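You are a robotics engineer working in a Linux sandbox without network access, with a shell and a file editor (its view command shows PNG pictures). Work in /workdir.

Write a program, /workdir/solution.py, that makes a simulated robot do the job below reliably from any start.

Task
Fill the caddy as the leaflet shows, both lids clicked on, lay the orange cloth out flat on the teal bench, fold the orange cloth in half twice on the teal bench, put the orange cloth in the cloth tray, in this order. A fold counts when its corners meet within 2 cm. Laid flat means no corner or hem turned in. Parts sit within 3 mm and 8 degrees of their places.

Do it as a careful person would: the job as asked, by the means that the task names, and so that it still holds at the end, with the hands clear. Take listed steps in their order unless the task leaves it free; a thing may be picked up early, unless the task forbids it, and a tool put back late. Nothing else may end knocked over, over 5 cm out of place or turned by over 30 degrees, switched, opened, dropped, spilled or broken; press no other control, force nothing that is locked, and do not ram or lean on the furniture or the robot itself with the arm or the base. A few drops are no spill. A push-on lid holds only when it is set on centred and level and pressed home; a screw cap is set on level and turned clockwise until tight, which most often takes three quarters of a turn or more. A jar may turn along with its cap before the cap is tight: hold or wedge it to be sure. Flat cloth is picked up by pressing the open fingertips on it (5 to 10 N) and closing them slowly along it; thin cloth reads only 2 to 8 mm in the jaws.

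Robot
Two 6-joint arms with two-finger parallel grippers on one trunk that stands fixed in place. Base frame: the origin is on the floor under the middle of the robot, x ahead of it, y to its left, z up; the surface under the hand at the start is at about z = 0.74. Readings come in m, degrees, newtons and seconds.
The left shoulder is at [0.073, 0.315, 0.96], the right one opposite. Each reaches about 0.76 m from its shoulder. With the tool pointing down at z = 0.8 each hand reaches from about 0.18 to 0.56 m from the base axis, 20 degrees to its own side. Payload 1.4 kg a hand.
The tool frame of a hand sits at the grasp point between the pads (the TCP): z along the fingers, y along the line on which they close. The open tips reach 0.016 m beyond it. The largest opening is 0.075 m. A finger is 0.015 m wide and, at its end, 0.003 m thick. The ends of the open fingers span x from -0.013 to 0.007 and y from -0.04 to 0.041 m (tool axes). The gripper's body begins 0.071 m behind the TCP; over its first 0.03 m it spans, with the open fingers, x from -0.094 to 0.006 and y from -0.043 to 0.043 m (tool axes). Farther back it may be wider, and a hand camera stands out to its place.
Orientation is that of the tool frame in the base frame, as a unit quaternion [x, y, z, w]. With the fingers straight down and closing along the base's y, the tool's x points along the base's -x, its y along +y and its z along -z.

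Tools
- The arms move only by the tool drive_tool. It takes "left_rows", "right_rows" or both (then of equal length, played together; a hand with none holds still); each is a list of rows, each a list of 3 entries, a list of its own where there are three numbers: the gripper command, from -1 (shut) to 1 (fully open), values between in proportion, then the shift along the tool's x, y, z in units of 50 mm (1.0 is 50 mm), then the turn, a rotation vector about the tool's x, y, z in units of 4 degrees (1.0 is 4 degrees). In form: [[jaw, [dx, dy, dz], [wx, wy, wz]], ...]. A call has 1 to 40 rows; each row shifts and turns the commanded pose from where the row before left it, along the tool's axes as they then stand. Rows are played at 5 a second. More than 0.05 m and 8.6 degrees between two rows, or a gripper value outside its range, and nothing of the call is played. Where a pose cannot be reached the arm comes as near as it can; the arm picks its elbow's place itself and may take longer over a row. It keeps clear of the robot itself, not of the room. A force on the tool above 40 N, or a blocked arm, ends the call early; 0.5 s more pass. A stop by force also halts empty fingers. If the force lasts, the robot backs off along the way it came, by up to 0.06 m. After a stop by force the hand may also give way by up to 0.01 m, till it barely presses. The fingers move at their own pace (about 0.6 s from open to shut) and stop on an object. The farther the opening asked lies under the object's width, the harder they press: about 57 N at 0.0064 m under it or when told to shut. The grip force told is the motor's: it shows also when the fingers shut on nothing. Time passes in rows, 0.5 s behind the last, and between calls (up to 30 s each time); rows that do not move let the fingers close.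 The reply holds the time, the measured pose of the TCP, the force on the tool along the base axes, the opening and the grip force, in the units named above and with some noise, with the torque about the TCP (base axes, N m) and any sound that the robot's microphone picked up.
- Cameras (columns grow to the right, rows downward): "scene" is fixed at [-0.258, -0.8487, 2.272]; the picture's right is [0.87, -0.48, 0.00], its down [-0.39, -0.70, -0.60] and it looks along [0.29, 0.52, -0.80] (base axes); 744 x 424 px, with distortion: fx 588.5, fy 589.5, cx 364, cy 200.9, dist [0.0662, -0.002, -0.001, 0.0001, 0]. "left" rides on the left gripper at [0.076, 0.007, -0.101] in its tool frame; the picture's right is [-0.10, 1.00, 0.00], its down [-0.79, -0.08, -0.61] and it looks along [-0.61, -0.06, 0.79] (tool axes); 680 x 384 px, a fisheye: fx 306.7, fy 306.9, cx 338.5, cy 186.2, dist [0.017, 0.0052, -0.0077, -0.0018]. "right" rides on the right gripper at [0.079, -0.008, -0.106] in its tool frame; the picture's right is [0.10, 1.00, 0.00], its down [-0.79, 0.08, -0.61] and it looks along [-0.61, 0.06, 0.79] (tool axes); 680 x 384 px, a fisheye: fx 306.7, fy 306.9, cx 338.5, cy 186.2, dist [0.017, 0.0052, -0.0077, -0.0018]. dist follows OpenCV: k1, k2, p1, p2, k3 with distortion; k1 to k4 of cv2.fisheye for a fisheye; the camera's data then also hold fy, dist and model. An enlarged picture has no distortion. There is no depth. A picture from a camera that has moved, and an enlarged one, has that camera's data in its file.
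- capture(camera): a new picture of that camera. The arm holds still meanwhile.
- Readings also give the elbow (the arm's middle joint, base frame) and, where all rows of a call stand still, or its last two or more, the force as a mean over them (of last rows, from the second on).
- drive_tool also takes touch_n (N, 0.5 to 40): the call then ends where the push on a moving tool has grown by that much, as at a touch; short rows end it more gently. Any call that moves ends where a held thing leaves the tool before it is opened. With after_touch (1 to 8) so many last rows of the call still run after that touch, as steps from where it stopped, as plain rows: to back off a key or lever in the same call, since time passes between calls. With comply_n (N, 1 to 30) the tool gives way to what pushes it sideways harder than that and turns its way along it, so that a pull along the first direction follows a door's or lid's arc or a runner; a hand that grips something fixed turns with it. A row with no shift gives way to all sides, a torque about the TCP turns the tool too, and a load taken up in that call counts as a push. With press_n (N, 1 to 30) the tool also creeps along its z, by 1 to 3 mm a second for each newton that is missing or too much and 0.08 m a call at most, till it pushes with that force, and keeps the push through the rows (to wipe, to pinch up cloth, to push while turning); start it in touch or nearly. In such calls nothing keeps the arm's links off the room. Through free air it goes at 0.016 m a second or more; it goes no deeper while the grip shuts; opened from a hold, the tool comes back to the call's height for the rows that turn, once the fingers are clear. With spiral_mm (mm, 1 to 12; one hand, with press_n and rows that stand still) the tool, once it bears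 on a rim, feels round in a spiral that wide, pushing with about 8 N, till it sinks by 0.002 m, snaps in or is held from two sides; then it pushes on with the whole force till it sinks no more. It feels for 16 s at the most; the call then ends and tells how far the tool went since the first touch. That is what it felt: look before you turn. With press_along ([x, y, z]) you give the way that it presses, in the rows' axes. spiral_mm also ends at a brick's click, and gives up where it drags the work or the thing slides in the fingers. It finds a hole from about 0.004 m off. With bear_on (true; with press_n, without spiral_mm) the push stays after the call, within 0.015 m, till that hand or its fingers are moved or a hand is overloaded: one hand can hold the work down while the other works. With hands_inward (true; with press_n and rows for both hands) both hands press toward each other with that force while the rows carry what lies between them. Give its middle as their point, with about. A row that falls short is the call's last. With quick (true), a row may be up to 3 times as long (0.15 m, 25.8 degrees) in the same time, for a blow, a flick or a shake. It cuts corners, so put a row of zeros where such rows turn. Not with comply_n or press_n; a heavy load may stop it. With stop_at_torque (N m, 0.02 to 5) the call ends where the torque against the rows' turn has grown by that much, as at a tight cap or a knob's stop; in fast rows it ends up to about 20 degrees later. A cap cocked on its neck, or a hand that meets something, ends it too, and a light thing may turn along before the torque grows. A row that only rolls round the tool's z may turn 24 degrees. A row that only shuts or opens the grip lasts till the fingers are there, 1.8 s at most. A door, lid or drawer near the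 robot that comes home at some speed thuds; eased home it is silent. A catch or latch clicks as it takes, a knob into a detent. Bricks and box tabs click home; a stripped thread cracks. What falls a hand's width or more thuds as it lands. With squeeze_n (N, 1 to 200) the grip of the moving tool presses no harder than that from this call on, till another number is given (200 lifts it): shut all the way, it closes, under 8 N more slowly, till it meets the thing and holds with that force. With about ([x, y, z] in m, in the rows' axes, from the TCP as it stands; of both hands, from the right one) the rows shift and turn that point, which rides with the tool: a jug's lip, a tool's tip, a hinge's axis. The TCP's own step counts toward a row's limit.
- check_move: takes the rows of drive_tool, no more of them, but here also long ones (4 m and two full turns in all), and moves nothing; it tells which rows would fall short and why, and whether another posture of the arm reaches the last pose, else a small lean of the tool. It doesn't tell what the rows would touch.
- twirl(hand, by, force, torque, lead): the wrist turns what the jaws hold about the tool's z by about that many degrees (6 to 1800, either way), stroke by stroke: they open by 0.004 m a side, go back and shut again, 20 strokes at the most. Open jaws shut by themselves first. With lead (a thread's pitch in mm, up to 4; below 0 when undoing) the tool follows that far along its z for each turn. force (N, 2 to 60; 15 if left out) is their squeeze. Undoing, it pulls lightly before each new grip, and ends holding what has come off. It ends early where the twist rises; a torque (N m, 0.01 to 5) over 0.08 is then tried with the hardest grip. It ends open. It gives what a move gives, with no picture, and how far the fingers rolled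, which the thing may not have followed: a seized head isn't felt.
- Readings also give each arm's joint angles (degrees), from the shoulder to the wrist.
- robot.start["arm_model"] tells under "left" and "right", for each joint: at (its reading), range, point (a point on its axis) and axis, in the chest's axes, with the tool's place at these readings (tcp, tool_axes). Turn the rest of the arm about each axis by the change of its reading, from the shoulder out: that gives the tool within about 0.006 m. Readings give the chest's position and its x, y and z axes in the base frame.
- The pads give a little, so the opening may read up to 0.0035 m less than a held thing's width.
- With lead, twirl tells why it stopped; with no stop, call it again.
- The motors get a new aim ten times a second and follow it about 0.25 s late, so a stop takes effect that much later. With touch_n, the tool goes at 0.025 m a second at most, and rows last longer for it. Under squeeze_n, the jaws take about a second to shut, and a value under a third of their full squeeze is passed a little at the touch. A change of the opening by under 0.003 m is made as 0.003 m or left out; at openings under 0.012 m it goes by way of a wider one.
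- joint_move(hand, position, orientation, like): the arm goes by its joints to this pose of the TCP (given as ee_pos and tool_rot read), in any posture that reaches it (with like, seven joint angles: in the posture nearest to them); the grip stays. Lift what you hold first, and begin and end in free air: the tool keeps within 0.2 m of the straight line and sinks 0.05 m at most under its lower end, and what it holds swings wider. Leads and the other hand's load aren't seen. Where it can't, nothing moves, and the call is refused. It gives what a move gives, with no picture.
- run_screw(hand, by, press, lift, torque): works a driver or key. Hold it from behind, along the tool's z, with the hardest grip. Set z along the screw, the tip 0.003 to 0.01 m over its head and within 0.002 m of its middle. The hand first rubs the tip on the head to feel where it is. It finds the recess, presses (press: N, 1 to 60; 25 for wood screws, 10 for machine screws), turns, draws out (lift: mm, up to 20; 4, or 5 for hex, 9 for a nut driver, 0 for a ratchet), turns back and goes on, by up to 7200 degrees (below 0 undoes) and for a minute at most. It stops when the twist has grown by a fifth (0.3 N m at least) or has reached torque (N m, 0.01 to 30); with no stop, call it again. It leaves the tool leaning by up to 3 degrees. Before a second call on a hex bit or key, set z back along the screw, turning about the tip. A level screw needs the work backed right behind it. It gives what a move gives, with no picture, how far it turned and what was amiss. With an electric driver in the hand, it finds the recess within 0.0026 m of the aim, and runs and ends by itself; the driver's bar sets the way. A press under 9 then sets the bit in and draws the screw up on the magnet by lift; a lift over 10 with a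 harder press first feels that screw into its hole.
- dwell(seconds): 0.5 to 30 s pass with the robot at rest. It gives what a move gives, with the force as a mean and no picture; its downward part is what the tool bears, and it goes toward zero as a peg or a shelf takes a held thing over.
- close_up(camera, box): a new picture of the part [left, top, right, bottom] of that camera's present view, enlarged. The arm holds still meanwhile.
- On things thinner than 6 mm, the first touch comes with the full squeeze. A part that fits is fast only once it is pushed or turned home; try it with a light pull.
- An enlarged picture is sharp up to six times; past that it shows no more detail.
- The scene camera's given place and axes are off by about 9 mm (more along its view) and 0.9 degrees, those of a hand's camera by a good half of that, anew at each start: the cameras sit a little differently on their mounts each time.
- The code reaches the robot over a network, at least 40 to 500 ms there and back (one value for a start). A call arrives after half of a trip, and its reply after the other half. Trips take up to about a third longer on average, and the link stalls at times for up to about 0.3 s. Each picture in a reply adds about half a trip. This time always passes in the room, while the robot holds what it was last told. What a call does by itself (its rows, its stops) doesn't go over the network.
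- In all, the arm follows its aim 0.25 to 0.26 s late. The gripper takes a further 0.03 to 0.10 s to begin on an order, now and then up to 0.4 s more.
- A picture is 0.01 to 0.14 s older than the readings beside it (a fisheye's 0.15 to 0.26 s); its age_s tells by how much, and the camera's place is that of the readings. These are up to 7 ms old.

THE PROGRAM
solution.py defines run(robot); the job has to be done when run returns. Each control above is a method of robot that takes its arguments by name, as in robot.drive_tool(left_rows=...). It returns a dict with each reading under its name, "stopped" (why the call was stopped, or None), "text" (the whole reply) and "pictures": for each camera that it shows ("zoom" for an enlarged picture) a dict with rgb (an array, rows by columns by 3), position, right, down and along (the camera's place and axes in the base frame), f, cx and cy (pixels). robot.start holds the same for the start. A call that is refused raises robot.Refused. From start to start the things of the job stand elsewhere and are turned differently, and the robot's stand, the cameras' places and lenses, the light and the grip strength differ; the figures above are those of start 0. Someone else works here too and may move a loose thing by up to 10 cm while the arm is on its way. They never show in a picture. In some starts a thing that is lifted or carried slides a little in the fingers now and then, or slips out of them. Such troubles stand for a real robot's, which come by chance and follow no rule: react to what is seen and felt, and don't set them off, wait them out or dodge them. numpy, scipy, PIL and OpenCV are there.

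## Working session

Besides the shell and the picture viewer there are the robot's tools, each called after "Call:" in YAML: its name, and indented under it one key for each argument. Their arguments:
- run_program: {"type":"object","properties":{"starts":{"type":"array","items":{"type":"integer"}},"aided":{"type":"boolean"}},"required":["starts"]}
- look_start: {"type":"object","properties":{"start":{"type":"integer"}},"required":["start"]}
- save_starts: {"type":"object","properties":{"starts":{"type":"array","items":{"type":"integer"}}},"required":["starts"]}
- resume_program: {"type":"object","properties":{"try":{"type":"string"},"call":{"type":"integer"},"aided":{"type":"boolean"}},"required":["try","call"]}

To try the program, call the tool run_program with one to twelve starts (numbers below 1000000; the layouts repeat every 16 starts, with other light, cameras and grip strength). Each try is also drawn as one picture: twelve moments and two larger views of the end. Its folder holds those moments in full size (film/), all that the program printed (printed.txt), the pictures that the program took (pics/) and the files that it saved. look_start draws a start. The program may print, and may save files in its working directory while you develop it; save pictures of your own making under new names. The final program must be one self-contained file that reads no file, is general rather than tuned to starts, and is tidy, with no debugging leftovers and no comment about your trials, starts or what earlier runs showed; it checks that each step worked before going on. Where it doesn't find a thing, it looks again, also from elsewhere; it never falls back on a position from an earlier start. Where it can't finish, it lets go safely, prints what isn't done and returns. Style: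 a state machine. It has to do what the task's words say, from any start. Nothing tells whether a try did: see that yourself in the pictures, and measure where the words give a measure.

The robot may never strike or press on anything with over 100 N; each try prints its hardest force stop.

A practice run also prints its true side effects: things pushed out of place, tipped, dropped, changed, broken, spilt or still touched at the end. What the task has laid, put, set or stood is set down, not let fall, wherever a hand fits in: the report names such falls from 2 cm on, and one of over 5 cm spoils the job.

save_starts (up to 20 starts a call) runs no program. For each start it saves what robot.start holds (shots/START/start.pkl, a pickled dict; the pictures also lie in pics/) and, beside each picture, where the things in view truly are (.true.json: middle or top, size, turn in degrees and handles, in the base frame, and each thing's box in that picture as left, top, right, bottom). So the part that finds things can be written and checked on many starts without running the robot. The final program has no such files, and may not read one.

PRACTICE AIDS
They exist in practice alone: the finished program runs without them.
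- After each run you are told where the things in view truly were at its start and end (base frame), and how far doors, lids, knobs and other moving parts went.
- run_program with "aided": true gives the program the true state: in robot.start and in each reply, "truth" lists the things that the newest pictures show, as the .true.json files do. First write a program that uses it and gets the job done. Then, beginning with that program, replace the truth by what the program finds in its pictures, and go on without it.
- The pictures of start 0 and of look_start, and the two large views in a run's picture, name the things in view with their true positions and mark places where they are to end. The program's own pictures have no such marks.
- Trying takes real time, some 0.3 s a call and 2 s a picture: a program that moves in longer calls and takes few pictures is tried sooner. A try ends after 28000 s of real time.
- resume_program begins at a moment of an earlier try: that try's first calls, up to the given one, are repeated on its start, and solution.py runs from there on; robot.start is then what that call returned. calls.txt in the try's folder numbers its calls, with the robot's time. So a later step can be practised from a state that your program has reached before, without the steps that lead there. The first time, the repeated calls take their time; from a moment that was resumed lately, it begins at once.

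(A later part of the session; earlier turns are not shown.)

View /workdir/v/b.png

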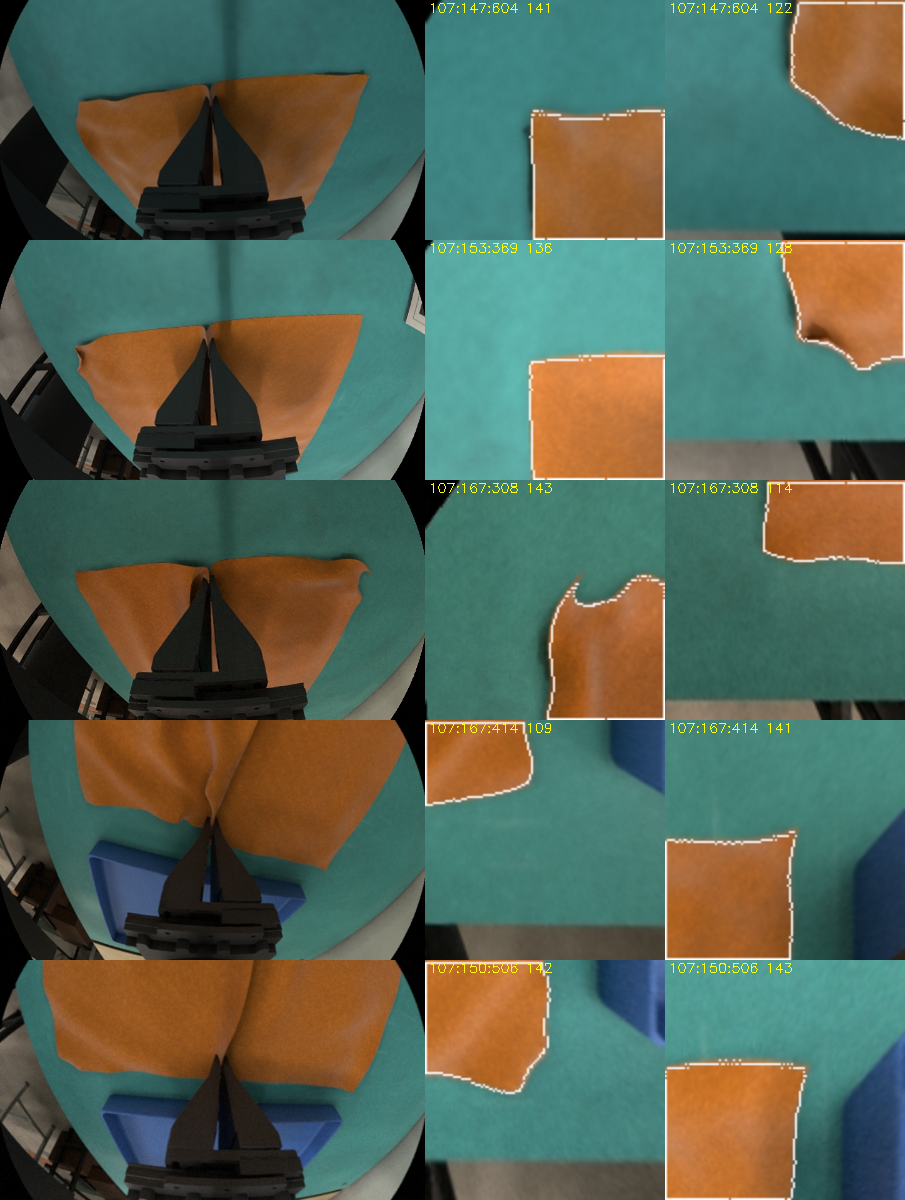

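View /workdir/v/a.png

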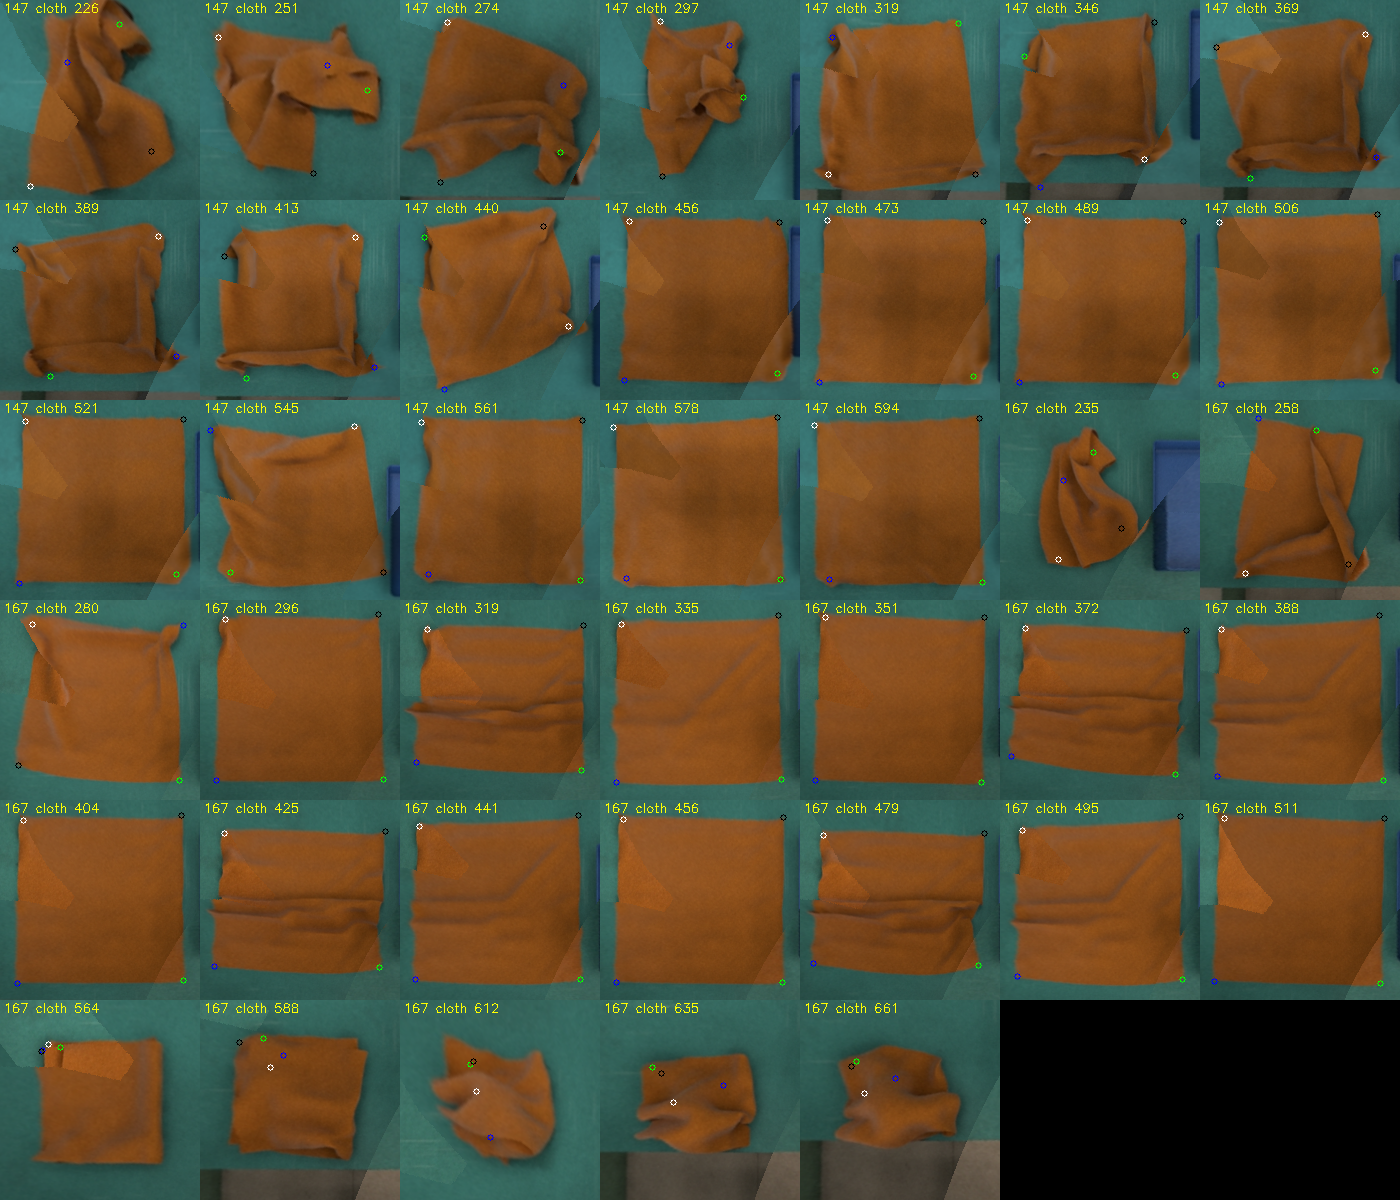

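```bash
cd /workdir/src; wc -l p*.py dbg.py x0.py z0.py; cat p7_cloth.py
```

```text
   152 p0_head.py
   381 p1_arm.py
   194 p2_picture.py
   217 p3_survey.py
   228 p4_hands.py
   178 p5_parts.py
   278 p6_caddy.py
   414 p7_cloth.py
   197 p8_job.py
    51 dbg.py
    33 x0.py
   122 z0.py
  2445 total


# --------------------------------------------------------------------- cloth

CLOTH = 0.305
UNSAG = 0.6
ZONE = Plan((0.13, -0.65), (0.8, 0.5), 0.002)
LONG_LAY = ((0.347, 0.31), (0.317, 0.28), (0.062, 0.045), (0.027, 0.033), (0.0, 0.025))
SHORT_LAY = ((0.24, 0.175, 40), (0.21, 0.14, 35), (0.15, 0.115, 25), (0.035, 0.025, 8), (0.0, 0.012, 0))
STOW = ((0.24, 0.03), (0.2, 0.045), (0.1, 0.045), (0.02, 0.025), (0, 0.016))
CORNER_DEPTHS, CORNER_OPENING = (0.031, 0.021, 0.039), 0.056
TAUT = CLOTH - 0.042
PIN_DEPTHS, PIN_HEIGHT, PIN_LEAD = (0.037, 0.045, 0.041, 0.05), 0.008, 0.014
FAN = ((-90, 0.06, 0), (-65, 0.075, 0), (-40, 0.065, 0), (-20, 0.05, 0), (0, 0.04, 0), (20, 0.035, -18), (40, 0.03, -35),
       (62, 0.024, -35))


def farthest(points, way):
    """The end of an outline in a direction."""
    return points[np.argsort(points @ towards(way))[-3:]].mean(0)


class Shape:
    """The cloth's outline from above. Its tips and sides count from the near left corner and the near side."""

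    def __init__(self, outline):
        self.outline = on_bench(outline)
        self.area = cv2.contourArea(np.float32(outline))
        quads = on_bench(list(itertools.combinations(cv2.convexHull(np.float32(outline))[:, 0].astype(float), 4)))
        tips = quads[cross(quads[:, 2] - quads[:, 0], quads[:, 3] - quads[:, 1])[:, 2].argmax()]
        self.tips = np.roll(tips, -np.argmin((tips + np.roll(tips, -1, 0))[:, 0]), 0)
        lines = []
        for i, (a, b) in enumerate(zip(self.tips, np.roll(self.tips, -1, 0))):
            length, out = norm(b - a), cross(unit(b - a), UP)
            part, bulge = (self.outline - a) @ (b - a) / length ** 2, (self.outline - a) @ out
            middle = (np.abs(part - 0.5) < 0.33) & (bulge > -0.04)
            if middle.sum() < 5:
                raise Trouble("the cloth's outline is not clear")
            slope, offset = np.polyfit(part[middle], bulge[middle], 1)
            lines.append((a + out * offset, b - a + out * slope))
        self.corners = np.array([a + u * cross(b - a, v)[2] / cross(u, v)[2]
                                 for (a, u), (b, v) in zip(lines, lines[-1:] + lines)])
        self.middles = (self.corners + np.roll(self.corners, -1, 0)) / 2
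        self.lengths = norm(self.corners - np.roll(self.corners, -1, 0))
        self.centre = self.corners.mean(0)
        self.diagonals = unit(self.corners - self.centre)
        self.spans = ((self.outline - self.centre) @ self.diagonals.T).max(0)

    def within(self, tip, depth):
        """A point that far inside a tip."""
        return tip + unit(self.outline[norm(self.outline - tip) < 0.04].mean(0) - tip) * depth

    def unevenness(self):
        """By what share the outline falls short of the whole square."""
        return max(1 - self.spans.min() / self.spans.max(), 1 - self.lengths.min() / self.lengths.max(),
                   1.01 - self.area / CLOTH ** 2)

    def tucks(self, slack=0.0):
        """Which corners of an open cloth are turned in: they fall short of where their hems meet, or end broadly."""
        ends = [self.outline[(self.outline - self.centre) @ way > span - 0.0025] for way, span in zip(self.diagonals, self.spans)]
        breadths = np.array([np.ptp(end @ cross(way, UP)) for end, way in zip(ends, self.diagonals)])
        blunt = (norm(self.corners - self.centre) - self.spans > 0.0115 + slack) | (breadths > 0.019 + 2 * slack)
        return blunt & (self.area > 0.93 * CLOTH ** 2)

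    def is_near(self):
        return self.centre[0] < 0.455

    def is_narrow(self):
        """Whether the left or the right hem is turned in."""
        return self.lengths[::2].mean() < min(self.lengths[1::2].mean(), CLOTH) - 0.014

    def is_quarter(self, slack):
        """Whether the outline is the square that two good folds leave."""
        return 0.24 - 1.5 * slack < self.area / CLOTH ** 2 < 0.275 + slack and 0.142 - slack < self.lengths.min() and self.lengths.max() < 0.163 + slack


class Cloth:
    """Spreads, folds and stows the cloth."""

    def __init__(self, hands):
        self.hands = hands
        self.both = self.left, self.right = hands.left, hands.right
        self.last_held, self.misses = None, 0
        self.aside = {arm: np.zeros(3) for arm in self.both}

    @property
    def tray(self):
        return self.hands.survey.pose_of("tray")

    @property
    def site(self):
        """The middle of the free stretch of bench between tray and caddy."""
        return vec(np.clip(self.tray.p[0] + 0.01, 0.39, 0.43), self.tray.p[1] + 0.305, BENCH_Z)

    def _viewpoint(self, arm, target, alone):
        side, other = np.sign(arm.chain.base[1]), self.both[arm is self.left]
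        for lean, distance, yaw in itertools.product((5, 10, 15, 20, 25, 30, 40), (0.44, 0.40), (55, 70, 40, 20, 0)):
            goal = self.hands.viewing(arm, target, pointing(-side * yaw, lean), distance, down=24)
            balls = arm.balls(goal)
            room = apart(balls, other.balls(other.pose)) - 0.03 if alone else (balls[:, 1] - target[1]) * side - BALL_RADII
            if arm.comfortable(goal) and np.all(room > 0):
                return goal
        raise Trouble("there is no view of the cloth")

    @staticmethod
    def _outline(plan, pictures, z=BENCH_Z + 0.002, least=0.02, colour="tan"):
        """The largest patch that some picture shows as cloth and none as bench or tray. Tan takes in the cloth's sheen."""
        cloth, teal, blue = (np.max([plan.view(picture, picture.colour(name), z) for picture in pictures], 0) > 0.5
                             for name in (colour, "teal", "blue"))
        outlines = cv2.findContours(np.uint8(cloth & ~teal & ~blue), cv2.RETR_EXTERNAL, cv2.CHAIN_APPROX_NONE)[0]
        outline = max(outlines, key=cv2.contourArea, default=None)
        if outline is None or cv2.contourArea(outline) * plan.cell ** 2 < least ** 2:
            raise Trouble("the cloth was not found")
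        return plan.place(outline[:, 0, ::-1])

    def see(self, target):
        """The cloth's shape, from pictures with the fingers open and shut."""
        hands, arms = self.hands, self.both if target[1] > self.tray.p[1] + 0.1 else [self.right]
        hands.travel({arm: self._viewpoint(arm, target, len(arms) == 1) for arm in arms}, 0.88, jaws=OPEN, rest=1)
        pictures = [hands.look(arm) for arm in arms]
        hands.grip(arms, 0.0)
        return Shape(self._outline(ZONE, pictures + [hands.look(arm) for arm in arms], colour="orange"))

    def approach(self, spots, opening):
        """Bring the fingertips close over their (point, yaw); gives the stances in which they will touch."""
        hands = self.hands
        stances = hands.stances({arm: Stance(point + UP * 0.001, yaw) for arm, (point, yaw) in spots.items()}, opening, 0.03)
        overs = hands.stances({arm: stance._replace(tip=tipped(*stance).p - tipped(*stance).R[:, 2] * 0.05)
                               for arm, stance in stances.items()}, opening)
        hands.travel({arm: tipped(*stance) for arm, stance in overs.items()}, 0.86, jaws=opening, rest=1)
        return stances

    def touch_down(self, stances, force):
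        hands, goals = self.hands, {arm: tipped(*stance) for arm, stance in stances.items()}
        hovers = {arm: shifted(goal, UP * 0.012) for arm, goal in goals.items()}
        hands.straight(hovers, 0.012, rest=1)
        hands.settle(hovers, 0.0015, 2)
        hands.straight(goals, 0.004)
        hands.push({arm: -force * UP for arm in stances})

    def pinch(self, stances, force=6):
        """Press the open fingertips on the cloth and close them along it."""
        self.touch_down(stances, force)
        self.shut(stances, int(max(arm.jaw for arm in stances) / 0.005) + 1, force)

    def shut(self, arms, rows, force):
        """Close the fingers to the end, although the cloth may shift in them and stop the call."""
        hands = self.hands
        for _ in range(5):
            if hands.grip(arms, 0.0, rows) and hands.grip(arms, 0.0, 2):
                break
            loose, rows = [arm for arm in arms if arm.name in (hands.reply["stopped"] or "")], 4
            if loose:
                hands.push({arm: -force * UP for arm in loose})
        self.check_hold(arms)

    @staticmethod
    def check_hold(arms):
        if any(not 0.0008 < arm.width < 0.02 for arm in arms):
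            raise Trouble("the cloth is not in the fingers")

    def rise(self, arms, height=0.07):
        self.hands.sweep({arm: [arm.stance._replace(tip=arm.stance.tip + UP * height)] for arm in arms})

    def release(self, arms, opening=0.04):
        self.hands.grip(arms, opening, 4)
        self.rise(arms)

    def line(self):
        """The middle, the heading and the length of the line from the right fingertips to the left."""
        left, right = (arm.stance.tip for arm in self.both)
        return (left + right) / 2, heading(left - right), norm(left - right)

    def swing(self, stops, length, step=0.015):
        """Carry the line between the hands through stops: (its middle, its heading, the two hands' yaws, their roll)."""
        self.hands.sweep({arm: [Stance(middle + towards(way) * length * side, yaws[i], 0, roll) for middle, way, yaws, roll in stops]
                          for i, (arm, side) in enumerate(zip(self.both, (0.5, -0.5)))}, step, rest=1)
        self.check_hold(self.both)

    def hoist(self, top, way, yaws, roll, length):
        """Lift the cloth off the bench, then turn it in the air."""
        middle, first, _ = self.line()
        held, spin = np.array([arm.stance.yaw for arm in self.both]), np.degrees(wrapped(np.radians(way - first)))
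        aloft = vec((middle + top)[:2] / 2, top[2] - 0.25 * (top[2] - BENCH_Z))
        self.swing([(middle + UP * 0.05, first, held, 0.2 * roll), (aloft, first, held, 0.7 * roll)]
                   + [(top, first + spin * part, held + (yaws - held) * part, roll) for part in (1 / 3, 2 / 3, 1)], length, 0.02)

    def _hem_holds(self, shape):
        """Ways to hold one side by its ends, the best first: a long one with whole corners, not held last, that needs little turning."""
        options = []
        for side, away in itertools.product(range(4), (False, True)):
            ends, mirror = shape.tips[[(side + away) % 4, (side + 1 - away) % 4]], -1 if away else 1
            spin = np.degrees(wrapped(np.radians(90 - heading(ends[0] - ends[1]))))
            spots = {arm: (shape.within(end, CORNER_DEPTHS[self.misses % 3]), yaw * mirror - spin / 2)
                     for arm, end, yaw in zip(self.both, ends, (-45, 45))}
            if abs(spin) < 100:
                length = min(norm(ends[0] - ends[1]), CLOTH - 0.005)
                cost = (0.0002 if shape.is_narrow() else 0.0006) * abs(spin) - length + 0.12 * (side == self.last_held)
                cost += 0.13 * shape.tucks()[[side, (side + 1) % 4]].any()
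                options.append((cost + 0.005 * (side == 1) + 0.002 * away, side, spots, spin, away))
        return sorted(options, key=lambda option: option[0])

    def spread(self, shape):
        """Take up one side by its ends, stretch it, and lay the cloth down by drawing it over the bench."""
        for _, side, spots, spin, away in self._hem_holds(shape):
            with suppress(Trouble):
                stances = self.approach(spots, CORNER_OPENING)
                break
        else:
            raise Trouble("there is no way to take up the cloth")
        self.last_held, self.misses = side, self.misses + 1
        self.pinch(stances)
        self.last_held, self.misses, mirror = (2, 0, -1) if away else (0, 0, 1)
        yaws = np.clip([arm.stance.yaw + spin for arm in self.both], -100, 100)
        top, easy, length = self.site + UP * 0.32, np.array([-30.0, 30.0]) * mirror, self.line()[2]
        self.hoist(top, 90, easy, 0, length)
        while length < TAUT and length - self.line()[2] < 0.01:
            length = min(length + 0.024, TAUT)
            self.swing([(top, 90, easy, 0)], length, 0.02)
        middle = vec(0.475, self.site[1:]) if away else self.site
        self.swing([(middle + vec((back - 0.137) * mirror, 0, height), 90, easy if height > 0.1 else yaws, 0)
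                    for back, height in LONG_LAY], self.line()[2])
        self.release(self.both)
        return middle

    def drag(self, shape, away):
        """Press on the far or the near corners and pull them along and apart: what is turned under behind unrolls."""
        hands, leading, trailing = self.hands, *([[3, 2], [0, 1]][::1 if away else -1])
        spots = [shape.within(tip, 0.022) for tip in shape.tips[leading]]
        spots[1] += (spots[0] - spots[1]) * np.interp(self.tray.p[1] + 0.135, [spots[1][1], spots[0][1]], [0, 1])
        veer = 2 * (shape.spans[trailing] - 0.5 * shape.spans[leading]) @ [1, -1]
        middle = vec(0.63 if away else 0.285, self.site[1] + (np.clip(veer, -0.015, 0) if away else np.clip(veer, 0, 0.04)), BENCH_Z)
        half = min(norm(spots[0] - spots[1]) + 0.04, CLOTH - 0.022) / 2
        stances = self.approach({arm: (spot, hands.bearing(arm, spot)) for arm, spot in zip(self.both, spots)}, 0.0)
        self.touch_down(stances, 3)
        hands.sweep({arm: [stances[arm]._replace(tip=middle + vec(0, side, 0.001), lean=0)]
                     for arm, side in zip(self.both, (half, -half))}, 0.012, press=3, rest=1)
        self.rise(self.both, 0.05)
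        return middle + vec(-0.135 if away else 0.135, 0, 0)

    def shake_out(self, shape):
        """Hang a packet from its top corner with one hand, and lay it down on the bench."""
        hands, spot = self.hands, shape.within(farthest(shape.outline, 45), 0.05)
        arm, other = self.both if spot[1] > max(self.tray.p[1] + 0.15, -0.03) else self.both[::-1]
        hands.park(other)
        self.pinch(self.approach({arm: (spot, hands.bearing(arm, spot))}, 0.04))
        held = arm.stance
        hands.sweep({arm: [held._replace(tip=held.tip + UP * 0.15), Stance(self.site + vec(0.1, 0, 0.34), held.yaw)]}, 0.02, rest=1)
        self.put_down()

    def check_flaps(self, arm, outward, slack):
        """Make sure that a pinch has taken no more than a pleat from the middle of the hem, and has left both corners out."""
        picture, tip, flaps = self.hands.look(arm), on_bench(arm.stance.tip), []
        for side in (-90, 90):
            way = towards(outward + side)
            near = tip + way * 0.138 + towards(outward) * 0.014
            outline = on_bench(self._outline(Plan(near[:2] - 0.06, near[:2] + 0.06, 0.001), [picture])) - tip
            if arm.width > 0.0045 or farthest(outline, outward + side / 2) @ way < 0.122 - slack:
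                raise Trouble("the cloth has bunched at the fingers")
            flaps.append((outline[np.abs(outline @ towards(outward) + 0.025) < 0.012] @ way).max())
        if abs(flaps[1] - flaps[0]) > 0.015 + slack:
            self.aside[arm] += way * np.clip(0.35 * (flaps[1] - flaps[0]), -0.008, 0.008)
            raise Trouble("the fingers hold the hem off its middle")

    def fold_once(self, shape, slack):
        """Hang the cloth from the ends of its middle line and lay it down double. The right hand keeps its hold."""
        ends = shape.middles[[3, 1]] - unit(shape.middles[2] - shape.middles[0]) * 0.001
        ends += unit(ends[::-1] - ends) * 0.012 + [self.aside[arm] for arm in self.both]
        self.left.strictness = self.right.strictness = 4
        stances = self.approach({arm: (end, heading(ends[1] - ends[0])) for arm, end in zip(self.both, ends)}, 0.05)
        self.pinch({arm: stance._replace(roll=-UNSAG) for arm, stance in stances.items()})
        self.left.strictness = self.right.strictness = 1
        for arm, outward in zip(self.both, (ends[0] - ends[1], ends[1] - ends[0])):
            self.check_flaps(arm, heading(outward), slack)
        yaws, length = np.array([-90, -90]), self.line()[2] + 0.003
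        crease = vec(0.335, self.site[1:])
        stops = [(crease + vec(back, 0, height), 90, yaws, roll) for back, height, roll in SHORT_LAY]
        self.hoist(*stops[0], length)
        self.swing(stops[1:], length, 0.012)
        middle, _, length = self.line()
        self.release([self.left])
        return on_bench(middle), length / 2

    def lead(self, held):
        """Move the held end of the crease exactly to a place just over the lower half."""
        hands, right = self.hands, self.right
        goal = tipped(*hands.stances({right: Stance(held, 82, 0, FAN[-1][2])}, 0.0)[right])
        hands.straight({right: goal}, 0.008, rest=1)
        hands.settle({right: goal}, 0.0015, 3, vec(0, 0, TIP))
        self.check_hold([right])

    def _overhead(self, target):
        """A pose of the left hand that looks steeply down on a point and leaves the right one room to go on."""
        left, right = self.both
        others = right.balls(stacked([right.pose, tipped(*right.stance._replace(tip=right.stance.tip + [-0.06, 0.03, 0], yaw=82))]))
        for slant, distance, yaw, roll in itertools.product((0, 6, 12, 20, 30), (0.36, 0.42), (-90, -60, -115), (25, 10, 40)):
            goal = self.hands.viewing(left, target, pointing(yaw, slant - 20, roll), distance, 20, -roll)
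            if left.comfortable(goal) and apart(left.balls(goal), others).min() > 0.03:
                return goal
        raise Trouble("there is no view of the cloth's corners")

    def fold_twice(self, pivot, radius):
        """Turn the right half over like a fan, until its free corner comes to lie on that of the left half."""
        hands, left, right, near = self.hands, self.left, self.right, pivot + vec(0.138, CLOTH / 2, 0)
        plan = Plan(near[:2] - [0.07, 0.13], near[:2] + [0.11, 0.06], 0.001)
        hands.park(left)
        right.strictness = 3
        hands.sweep({right: [Stance(pivot + towards(way) * np.sqrt((radius - 0.005) ** 2 - height ** 2) + UP * height, way, 0, roll)
                             for way, height, roll in FAN]}, 0.01, rest=1)
        self.check_hold([right])
        hands.travel({left: self._overhead(near + vec(0.015, -0.025, 0))}, jaws=OPEN, rest=1)
        outline = on_bench(self._outline(plan, [hands.look(left)], BENCH_Z + 0.006))
        under = farthest(outline[norm(outline - near) < 0.035], 45)
        if norm(under - near) > 0.025:
            raise Trouble("the first fold is askew")
        self.lead(pivot + towards(78) * radius + UP * FAN[-1][1])
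        for short in (0.011, 0.0):
            outline = on_bench(self._outline(plan, [hands.look(left)], BENCH_Z + 0.007))
            beyond = outline[outline[:, 0] > under[0] + 0.004]
            if not len(beyond):
                break
            miss = under + vec(short, 0.003 - 0.8 * short, 0) - farthest(beyond, 40)
            if norm(miss) > 0.04 + 3 * short:
                raise Trouble("the upper half of the cloth has not turned over cleanly")
            held = on_bench(right.stance.tip) + vec(miss[0], miss[1] + 0.8 * miss[0], FAN[-1][1])
            self.lead(vec(held[0], pivot[1] + np.clip(held[1] - pivot[1], radius - 0.02, radius + 0.016), held[2]))
        self.release([right])
        right.strictness = 1
        hands.park(left)
        hands.park(right)
        return (pivot + under) / 2

    def draw_top(self, packet):
        """The top layer lags behind the others. Slide it on with a fingertip until its corner just shows beyond them."""
        hands, left, corner = self.hands, self.left, packet.corners[3]
        out = unit(corner - packet.corners[2])
        window = Plan(corner[:2] - 0.028, corner[:2] + [0.015, 0.04], 0.0005)
        hands.park(self.right)
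        self.touch_down(self.approach({left: (corner - out * 0.05 + cross(UP, out) * 0.028 + UP * 0.008, -36)}, 0.0), 2)
        start, hems = left.stance.tip, []
        for stroke in range(15):
            if not hands.go_on(left, out * (0.004 if stroke else 0.012), 0.003):
                break
            slid = (left.stance.tip - start) @ out
            if slid > 0.0045:
                outline = self._outline(window, [hands.look(left)], BENCH_Z + 0.008, 0.005)
                hems.append(farthest(on_bench(outline), heading(out)) @ out)
                if hems[-1] > hems[0] + 0.0045 or slid > 0.036:
                    break
        self.rise([left], 0.05)

    def find_tray(self):
        """Look at the tray again, in case it has been moved."""
        hands = self.hands
        goal = hands.fixture_view(self.right, self.tray.p, *VIEWS[0])
        if goal is not None:
            hands.travel({self.right: goal}, 0.9, jaws=OPEN, rest=1)
            hands.survey.loosen("tray", 0.2)
            hands.look(self.right, fixtures=["tray"], search=True)

    def take_packet(self, packet, attempt):
        """Pin the packet with one finger while the other, tilted down on the bench, pushes the last crease up to it."""
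        hands, right = self.hands, self.right
        hands.park(self.left)
        self.find_tray()
        side = int(np.argmin(packet.middles[:, 1]))
        out = heading(cross(packet.corners[(side + 1) % 4] - packet.corners[side], UP)) % 360
        depth = PIN_DEPTHS[attempt % len(PIN_DEPTHS)]
        spot, openings = packet.middles[side] - towards(out) * depth, np.linspace(depth + 0.016, 0, 12)
        right.strictness = 4
        stance = self.approach({right: (spot + towards(out) * openings[0] / 2, out - 270)}, openings[0])[right]
        right.strictness = 1
        steps = np.minimum(PIN_HEIGHT, 0.3 * openings)
        rolls = np.degrees(np.arcsin(PIN_HEIGHT / np.maximum(openings, PIN_HEIGHT / 0.3)))
        leads = np.minimum(np.arange(12) / 2, 1) * PIN_LEAD
        first, *rest = (stance._replace(tip=spot + towards(out) * (opening / 2 - lead) + UP * (step / 2 + 0.001), roll=roll)
                        for opening, step, roll, lead in zip(openings, steps, rolls, leads))
        self.touch_down({right: first}, 4)
        hands.follow({right: [right.joints_for(tipped(*stance)) for stance in rest]}, openings[1:], press=4)
        self.shut([right], 2, 4)
        if right.width < 0.0075 - 0.0015 * attempt:
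            raise Trouble("not all layers are in the fingers")

    def stow(self):
        """Draw the held packet over the rim into the tray."""
        right, way = self.right, 270 + np.degrees(wrapped(4 * turn_of(self.tray.R)[2]) / 4)
        held, end = right.stance, self.tray.p + towards(way) * 0.062
        stops = [Stance(end - towards(way) * back + UP * height, way - 270, 0, 10) for back, height in STOW
                 if back <= max((end - held.tip) @ towards(way), 0)]
        self.hands.sweep({right: [held._replace(tip=held.tip + UP * 0.015)] + stops}, 0.012, rest=1)
        self.check_hold([right])
        self.release([right], 0.03)

    def in_tray(self, packet):
        return np.abs(to_local(self.tray, packet.outline)[:, :2]).max() < FIXTURES["tray"].half[0] - 0.004

    def put_down(self):
        """Lay what the hands still hold on the bench, and let go."""
        hands = self.hands
        self.left.strictness = self.right.strictness = 1
        holders = [arm for arm in self.both if arm.laden and arm.stance.tip[2] > BENCH_Z + 0.05]
        with suppress(Trouble):
            if len(holders) == 1:
                hands.park(self.both[holders[0] is self.left])
            if holders:
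                middle = np.mean([arm.stance.tip for arm in holders], 0)
                hands.sweep({arm: [Stance(self.site + vec(back - 0.11, arm.stance.tip[1] - middle[1], height), arm.stance.yaw)
                                   for back, height in LONG_LAY if height < middle[2] - BENCH_Z] for arm in holders})
        for arm in self.both:
            hands.regain(arm)
        hands.grip(self.both, 0.04, 4)
        for arm in sorted(self.both, key=lambda arm: -arm.pose.p[2]):
            with suppress(Trouble):
                hands.park(arm)
```

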